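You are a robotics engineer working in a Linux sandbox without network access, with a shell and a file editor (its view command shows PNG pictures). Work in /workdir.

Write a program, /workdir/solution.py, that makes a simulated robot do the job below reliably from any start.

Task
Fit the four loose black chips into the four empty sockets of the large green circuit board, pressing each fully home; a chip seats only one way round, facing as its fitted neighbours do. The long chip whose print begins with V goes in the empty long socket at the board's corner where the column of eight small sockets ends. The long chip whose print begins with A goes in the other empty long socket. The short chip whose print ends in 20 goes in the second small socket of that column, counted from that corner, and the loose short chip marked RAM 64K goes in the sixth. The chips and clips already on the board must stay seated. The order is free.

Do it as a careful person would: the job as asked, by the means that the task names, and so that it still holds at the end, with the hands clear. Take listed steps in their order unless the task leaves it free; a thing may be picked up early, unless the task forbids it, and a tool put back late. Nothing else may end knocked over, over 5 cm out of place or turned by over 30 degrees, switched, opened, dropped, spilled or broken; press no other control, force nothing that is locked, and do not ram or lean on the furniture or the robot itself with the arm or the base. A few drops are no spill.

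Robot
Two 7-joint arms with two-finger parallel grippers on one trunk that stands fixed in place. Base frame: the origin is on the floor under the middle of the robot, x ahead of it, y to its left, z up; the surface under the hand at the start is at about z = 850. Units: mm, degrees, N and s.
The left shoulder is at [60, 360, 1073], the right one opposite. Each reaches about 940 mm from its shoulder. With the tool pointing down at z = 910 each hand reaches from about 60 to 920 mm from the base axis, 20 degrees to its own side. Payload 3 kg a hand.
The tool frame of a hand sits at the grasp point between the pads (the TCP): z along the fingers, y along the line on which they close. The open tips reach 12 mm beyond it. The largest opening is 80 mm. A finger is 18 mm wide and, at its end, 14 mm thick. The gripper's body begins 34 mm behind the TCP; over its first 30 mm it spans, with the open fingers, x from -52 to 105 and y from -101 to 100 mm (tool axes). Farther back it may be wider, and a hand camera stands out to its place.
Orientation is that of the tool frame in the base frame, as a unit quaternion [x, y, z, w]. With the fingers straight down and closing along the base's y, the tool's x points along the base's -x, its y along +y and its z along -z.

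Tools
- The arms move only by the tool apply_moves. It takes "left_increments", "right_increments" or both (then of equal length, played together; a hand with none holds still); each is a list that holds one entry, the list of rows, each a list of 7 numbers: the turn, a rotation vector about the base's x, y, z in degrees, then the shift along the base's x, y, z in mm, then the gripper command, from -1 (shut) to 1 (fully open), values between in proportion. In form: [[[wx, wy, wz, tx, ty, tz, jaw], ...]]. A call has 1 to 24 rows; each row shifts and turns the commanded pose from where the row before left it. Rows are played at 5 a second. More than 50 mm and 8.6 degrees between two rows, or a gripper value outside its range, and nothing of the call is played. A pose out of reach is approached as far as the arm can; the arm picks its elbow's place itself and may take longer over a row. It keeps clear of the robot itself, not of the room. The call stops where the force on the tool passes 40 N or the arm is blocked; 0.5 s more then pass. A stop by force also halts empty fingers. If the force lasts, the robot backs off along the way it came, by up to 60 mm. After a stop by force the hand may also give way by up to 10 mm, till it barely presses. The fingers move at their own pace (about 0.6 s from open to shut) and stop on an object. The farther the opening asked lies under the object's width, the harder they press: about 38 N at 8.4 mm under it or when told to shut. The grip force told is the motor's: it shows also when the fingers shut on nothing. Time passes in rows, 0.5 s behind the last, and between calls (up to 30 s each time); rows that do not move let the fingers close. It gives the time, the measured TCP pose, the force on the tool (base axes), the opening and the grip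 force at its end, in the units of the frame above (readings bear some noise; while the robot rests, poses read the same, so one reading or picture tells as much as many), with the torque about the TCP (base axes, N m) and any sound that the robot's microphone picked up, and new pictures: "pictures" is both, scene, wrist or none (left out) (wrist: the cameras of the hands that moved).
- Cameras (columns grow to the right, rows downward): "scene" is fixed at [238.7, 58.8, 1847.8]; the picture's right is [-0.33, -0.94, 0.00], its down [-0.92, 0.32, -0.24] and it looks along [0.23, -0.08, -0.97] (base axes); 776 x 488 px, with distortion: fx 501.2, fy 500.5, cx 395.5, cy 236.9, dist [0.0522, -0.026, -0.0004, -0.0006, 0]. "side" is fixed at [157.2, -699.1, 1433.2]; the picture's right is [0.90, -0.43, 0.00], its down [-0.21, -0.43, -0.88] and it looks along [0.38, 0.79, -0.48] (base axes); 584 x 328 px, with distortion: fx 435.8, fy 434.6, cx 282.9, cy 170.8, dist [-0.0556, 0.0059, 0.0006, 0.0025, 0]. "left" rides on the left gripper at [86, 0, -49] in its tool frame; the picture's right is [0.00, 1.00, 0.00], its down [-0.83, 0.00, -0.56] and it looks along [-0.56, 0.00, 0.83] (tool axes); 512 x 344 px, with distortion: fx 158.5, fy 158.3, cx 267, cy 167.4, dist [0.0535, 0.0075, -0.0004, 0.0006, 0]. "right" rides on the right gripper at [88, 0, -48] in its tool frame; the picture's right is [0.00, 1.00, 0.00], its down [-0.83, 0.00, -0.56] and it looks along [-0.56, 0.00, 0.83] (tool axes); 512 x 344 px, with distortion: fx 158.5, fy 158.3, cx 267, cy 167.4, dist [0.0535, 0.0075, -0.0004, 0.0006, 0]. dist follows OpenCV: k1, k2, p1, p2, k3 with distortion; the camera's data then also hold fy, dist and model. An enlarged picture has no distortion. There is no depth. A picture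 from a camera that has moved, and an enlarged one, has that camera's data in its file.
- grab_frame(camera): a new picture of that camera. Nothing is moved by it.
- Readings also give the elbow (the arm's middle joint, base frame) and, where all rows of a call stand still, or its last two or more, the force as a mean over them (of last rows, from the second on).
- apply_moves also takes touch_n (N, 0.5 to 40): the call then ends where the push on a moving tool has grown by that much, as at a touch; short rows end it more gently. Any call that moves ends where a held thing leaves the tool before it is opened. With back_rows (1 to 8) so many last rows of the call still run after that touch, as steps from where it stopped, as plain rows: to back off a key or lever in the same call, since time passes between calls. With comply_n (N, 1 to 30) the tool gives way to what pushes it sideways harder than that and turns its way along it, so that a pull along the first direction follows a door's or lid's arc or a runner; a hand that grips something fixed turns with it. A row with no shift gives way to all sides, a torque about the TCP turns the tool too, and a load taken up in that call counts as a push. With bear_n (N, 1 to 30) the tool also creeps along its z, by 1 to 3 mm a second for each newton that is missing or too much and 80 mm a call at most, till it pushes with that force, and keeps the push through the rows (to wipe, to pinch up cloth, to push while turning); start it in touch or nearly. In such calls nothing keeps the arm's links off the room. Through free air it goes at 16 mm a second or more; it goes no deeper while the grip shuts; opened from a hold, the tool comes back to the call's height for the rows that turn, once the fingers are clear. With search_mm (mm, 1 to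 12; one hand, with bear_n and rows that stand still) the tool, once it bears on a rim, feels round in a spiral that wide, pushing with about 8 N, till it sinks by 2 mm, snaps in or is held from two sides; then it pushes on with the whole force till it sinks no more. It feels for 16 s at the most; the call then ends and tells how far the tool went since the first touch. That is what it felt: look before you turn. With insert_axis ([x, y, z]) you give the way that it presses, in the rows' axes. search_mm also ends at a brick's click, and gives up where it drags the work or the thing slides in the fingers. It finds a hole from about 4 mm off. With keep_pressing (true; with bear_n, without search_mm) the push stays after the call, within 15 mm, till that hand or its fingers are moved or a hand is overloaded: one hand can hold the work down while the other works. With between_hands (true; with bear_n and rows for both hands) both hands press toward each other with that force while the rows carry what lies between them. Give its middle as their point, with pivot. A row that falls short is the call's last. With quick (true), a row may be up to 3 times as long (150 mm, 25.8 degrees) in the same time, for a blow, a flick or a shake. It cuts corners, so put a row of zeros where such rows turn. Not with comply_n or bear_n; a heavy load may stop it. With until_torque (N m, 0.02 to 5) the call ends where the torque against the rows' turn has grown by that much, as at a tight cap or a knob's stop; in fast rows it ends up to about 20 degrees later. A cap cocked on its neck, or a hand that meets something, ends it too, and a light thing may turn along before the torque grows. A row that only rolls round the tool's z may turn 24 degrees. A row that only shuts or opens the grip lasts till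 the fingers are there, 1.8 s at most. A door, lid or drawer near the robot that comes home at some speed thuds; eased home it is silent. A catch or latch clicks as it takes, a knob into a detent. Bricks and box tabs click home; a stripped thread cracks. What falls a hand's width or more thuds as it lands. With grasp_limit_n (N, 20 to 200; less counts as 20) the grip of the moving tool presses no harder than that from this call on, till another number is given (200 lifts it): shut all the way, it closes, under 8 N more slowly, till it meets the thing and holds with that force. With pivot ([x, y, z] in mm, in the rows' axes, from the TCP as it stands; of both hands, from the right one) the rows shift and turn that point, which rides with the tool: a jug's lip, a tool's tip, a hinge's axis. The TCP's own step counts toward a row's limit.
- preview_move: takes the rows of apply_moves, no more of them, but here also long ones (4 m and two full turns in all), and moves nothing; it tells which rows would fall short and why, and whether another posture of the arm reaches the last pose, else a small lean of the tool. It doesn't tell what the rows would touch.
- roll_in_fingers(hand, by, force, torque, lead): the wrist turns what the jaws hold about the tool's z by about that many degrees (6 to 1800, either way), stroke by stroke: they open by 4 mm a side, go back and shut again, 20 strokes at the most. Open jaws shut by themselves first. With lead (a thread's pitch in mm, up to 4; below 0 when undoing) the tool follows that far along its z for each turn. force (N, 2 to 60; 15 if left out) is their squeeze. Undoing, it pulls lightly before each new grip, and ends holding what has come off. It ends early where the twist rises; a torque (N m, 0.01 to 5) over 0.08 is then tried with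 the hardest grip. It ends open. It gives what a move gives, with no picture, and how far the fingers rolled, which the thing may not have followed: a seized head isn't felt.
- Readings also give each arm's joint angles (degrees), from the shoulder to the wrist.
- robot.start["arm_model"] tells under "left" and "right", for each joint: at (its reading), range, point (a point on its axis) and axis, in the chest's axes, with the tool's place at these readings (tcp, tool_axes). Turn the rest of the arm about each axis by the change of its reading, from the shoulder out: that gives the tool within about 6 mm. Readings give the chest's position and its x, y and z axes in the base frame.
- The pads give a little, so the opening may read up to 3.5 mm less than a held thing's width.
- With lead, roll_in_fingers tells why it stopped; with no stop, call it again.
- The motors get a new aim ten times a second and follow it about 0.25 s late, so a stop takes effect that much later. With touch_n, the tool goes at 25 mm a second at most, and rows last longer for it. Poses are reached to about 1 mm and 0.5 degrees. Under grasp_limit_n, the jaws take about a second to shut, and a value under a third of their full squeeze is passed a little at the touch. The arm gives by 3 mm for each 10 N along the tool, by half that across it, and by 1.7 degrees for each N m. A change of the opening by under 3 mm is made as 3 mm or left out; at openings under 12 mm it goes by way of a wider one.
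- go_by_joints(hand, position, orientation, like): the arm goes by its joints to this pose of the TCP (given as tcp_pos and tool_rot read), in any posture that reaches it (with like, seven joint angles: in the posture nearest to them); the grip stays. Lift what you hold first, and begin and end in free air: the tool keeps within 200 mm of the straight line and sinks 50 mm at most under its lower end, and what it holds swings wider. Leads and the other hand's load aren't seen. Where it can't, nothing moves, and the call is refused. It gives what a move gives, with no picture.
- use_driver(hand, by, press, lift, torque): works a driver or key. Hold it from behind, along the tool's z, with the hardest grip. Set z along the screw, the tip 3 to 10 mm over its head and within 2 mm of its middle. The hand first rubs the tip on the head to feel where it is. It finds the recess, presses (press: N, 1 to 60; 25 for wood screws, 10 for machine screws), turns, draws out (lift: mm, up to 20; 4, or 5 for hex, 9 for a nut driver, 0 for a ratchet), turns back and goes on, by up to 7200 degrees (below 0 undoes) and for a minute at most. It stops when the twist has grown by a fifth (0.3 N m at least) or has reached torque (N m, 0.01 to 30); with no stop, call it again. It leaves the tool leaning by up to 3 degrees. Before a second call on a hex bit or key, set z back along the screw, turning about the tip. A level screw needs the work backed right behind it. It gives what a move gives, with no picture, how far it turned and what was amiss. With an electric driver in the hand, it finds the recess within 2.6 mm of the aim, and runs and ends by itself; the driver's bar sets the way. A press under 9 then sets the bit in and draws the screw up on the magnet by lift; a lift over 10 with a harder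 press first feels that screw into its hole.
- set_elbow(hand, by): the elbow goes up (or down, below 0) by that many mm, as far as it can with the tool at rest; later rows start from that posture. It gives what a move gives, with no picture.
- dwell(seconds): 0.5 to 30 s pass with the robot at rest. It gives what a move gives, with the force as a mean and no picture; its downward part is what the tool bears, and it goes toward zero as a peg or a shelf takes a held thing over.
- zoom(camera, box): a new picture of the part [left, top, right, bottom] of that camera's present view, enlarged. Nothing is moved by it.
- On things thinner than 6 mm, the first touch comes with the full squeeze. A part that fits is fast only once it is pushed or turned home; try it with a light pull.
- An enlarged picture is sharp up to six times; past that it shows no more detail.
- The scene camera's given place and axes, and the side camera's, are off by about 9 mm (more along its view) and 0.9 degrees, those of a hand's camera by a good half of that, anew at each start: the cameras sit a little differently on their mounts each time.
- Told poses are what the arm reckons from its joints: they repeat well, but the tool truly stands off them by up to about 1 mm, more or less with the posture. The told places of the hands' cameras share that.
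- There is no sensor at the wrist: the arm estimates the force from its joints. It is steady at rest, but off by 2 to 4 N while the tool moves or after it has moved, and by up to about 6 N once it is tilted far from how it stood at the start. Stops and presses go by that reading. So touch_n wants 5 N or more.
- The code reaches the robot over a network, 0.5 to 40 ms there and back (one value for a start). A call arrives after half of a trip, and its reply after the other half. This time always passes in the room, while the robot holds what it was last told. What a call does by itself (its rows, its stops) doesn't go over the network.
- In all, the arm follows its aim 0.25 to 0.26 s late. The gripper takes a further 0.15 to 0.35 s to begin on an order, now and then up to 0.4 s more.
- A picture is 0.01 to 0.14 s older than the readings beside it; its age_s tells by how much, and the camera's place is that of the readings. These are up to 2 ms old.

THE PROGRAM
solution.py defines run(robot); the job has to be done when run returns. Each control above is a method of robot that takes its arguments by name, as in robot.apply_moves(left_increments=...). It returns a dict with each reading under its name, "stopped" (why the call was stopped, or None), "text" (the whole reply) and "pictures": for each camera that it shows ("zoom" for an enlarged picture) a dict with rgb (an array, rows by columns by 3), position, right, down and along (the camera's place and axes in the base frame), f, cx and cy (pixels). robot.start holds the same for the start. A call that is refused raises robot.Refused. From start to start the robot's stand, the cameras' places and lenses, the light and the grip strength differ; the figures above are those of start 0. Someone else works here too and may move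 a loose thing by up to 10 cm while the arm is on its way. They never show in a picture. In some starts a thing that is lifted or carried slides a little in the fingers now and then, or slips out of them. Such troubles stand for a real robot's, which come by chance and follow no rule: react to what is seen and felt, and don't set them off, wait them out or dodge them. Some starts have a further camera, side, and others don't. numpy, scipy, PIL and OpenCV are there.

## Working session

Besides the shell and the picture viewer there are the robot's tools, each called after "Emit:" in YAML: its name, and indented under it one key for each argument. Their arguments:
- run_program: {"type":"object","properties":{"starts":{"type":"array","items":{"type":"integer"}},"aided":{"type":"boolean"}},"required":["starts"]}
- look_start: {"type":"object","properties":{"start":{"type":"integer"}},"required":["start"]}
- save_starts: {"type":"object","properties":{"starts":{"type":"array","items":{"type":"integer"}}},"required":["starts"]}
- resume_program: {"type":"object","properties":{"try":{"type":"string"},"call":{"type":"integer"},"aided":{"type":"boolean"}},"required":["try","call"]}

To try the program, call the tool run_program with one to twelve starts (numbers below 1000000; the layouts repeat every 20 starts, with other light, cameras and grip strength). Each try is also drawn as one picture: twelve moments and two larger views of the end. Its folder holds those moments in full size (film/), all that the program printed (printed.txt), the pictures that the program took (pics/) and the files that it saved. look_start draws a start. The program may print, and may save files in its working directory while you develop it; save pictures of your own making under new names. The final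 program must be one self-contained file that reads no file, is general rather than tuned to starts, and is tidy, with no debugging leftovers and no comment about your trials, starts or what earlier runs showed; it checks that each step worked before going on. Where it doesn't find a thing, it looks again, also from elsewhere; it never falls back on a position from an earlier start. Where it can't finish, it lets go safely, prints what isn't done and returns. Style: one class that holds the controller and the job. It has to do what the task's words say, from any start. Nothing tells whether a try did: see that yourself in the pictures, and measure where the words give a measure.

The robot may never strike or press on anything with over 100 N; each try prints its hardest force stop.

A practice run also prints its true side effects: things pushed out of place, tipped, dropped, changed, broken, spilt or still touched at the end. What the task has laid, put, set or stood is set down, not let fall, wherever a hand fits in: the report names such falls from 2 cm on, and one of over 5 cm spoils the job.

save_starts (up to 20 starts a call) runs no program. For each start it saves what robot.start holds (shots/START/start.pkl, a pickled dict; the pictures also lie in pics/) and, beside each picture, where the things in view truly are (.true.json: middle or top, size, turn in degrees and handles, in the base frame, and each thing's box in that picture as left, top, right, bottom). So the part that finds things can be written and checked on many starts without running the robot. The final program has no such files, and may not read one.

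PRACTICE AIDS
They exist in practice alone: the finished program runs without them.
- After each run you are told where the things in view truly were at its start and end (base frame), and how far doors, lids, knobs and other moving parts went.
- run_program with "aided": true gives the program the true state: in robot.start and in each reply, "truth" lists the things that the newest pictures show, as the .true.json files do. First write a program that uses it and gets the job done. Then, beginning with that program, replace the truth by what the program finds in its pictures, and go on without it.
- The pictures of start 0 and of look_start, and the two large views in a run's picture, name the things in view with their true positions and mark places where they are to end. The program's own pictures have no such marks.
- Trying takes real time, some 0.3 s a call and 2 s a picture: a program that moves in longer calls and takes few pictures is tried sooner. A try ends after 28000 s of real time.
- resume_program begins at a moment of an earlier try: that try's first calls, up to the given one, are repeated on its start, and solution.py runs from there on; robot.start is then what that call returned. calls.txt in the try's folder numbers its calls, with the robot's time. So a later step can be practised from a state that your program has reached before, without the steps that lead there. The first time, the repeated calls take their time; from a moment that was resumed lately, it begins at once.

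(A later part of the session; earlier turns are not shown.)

View /workdir/view/a.png

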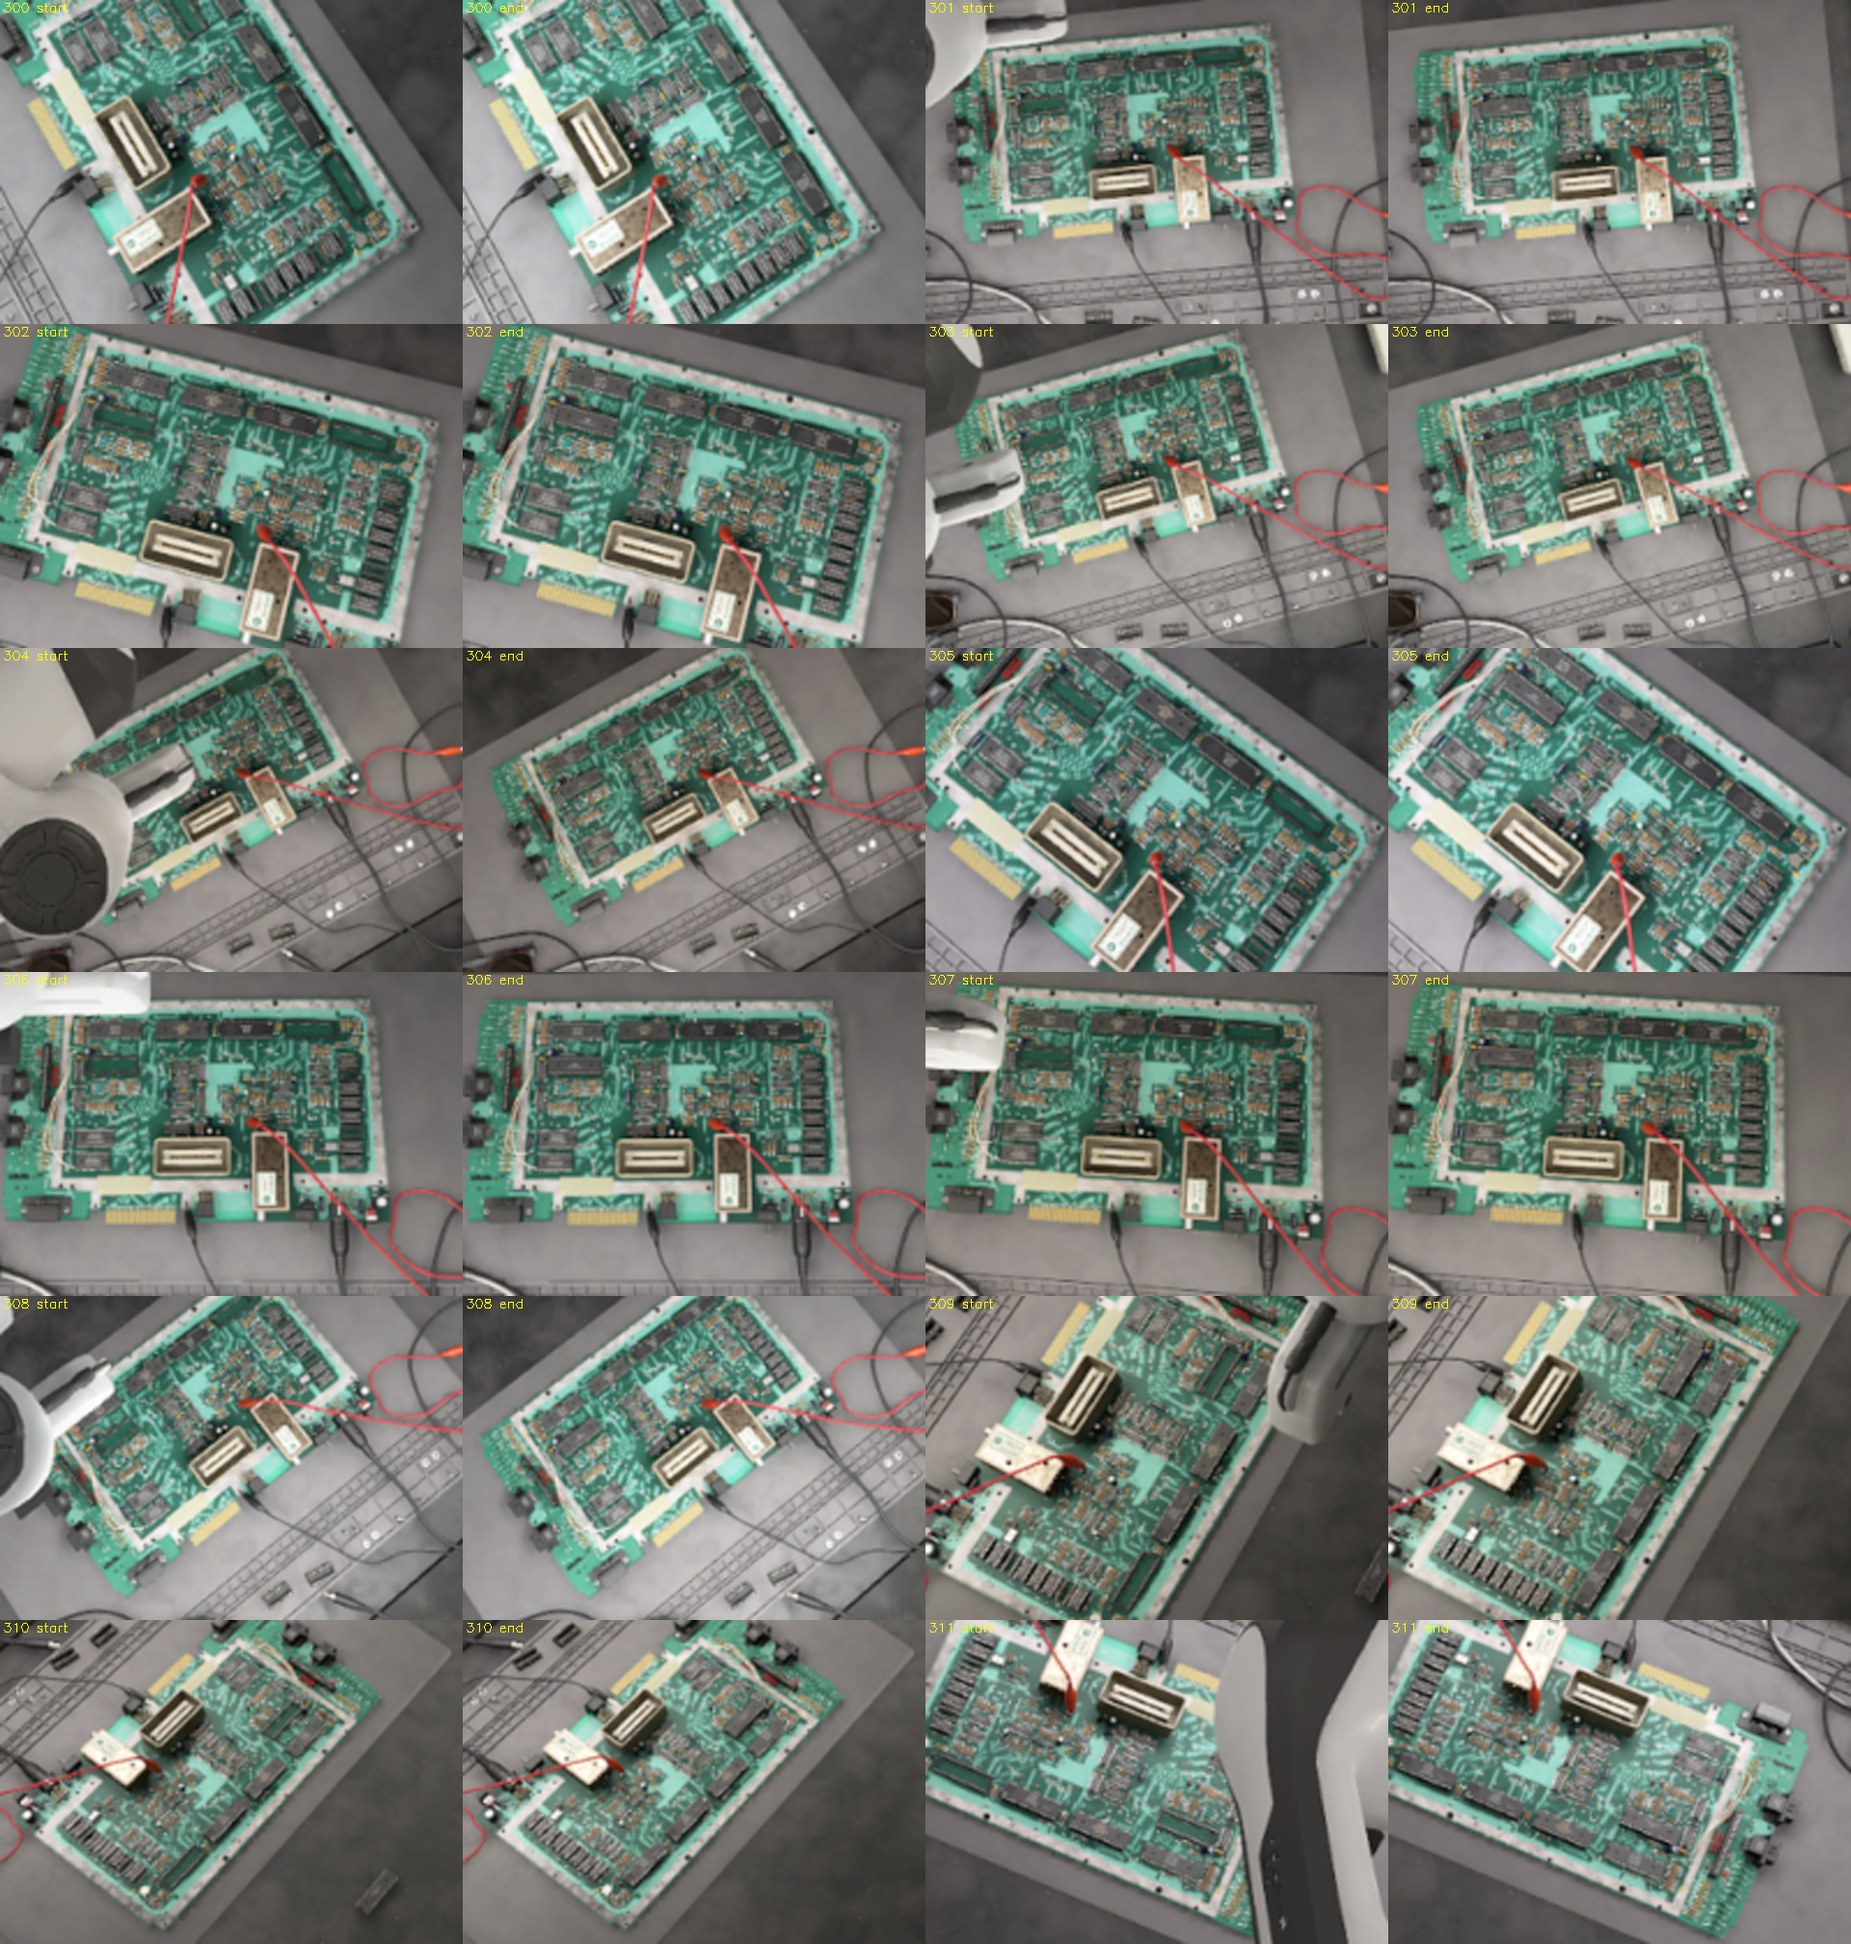

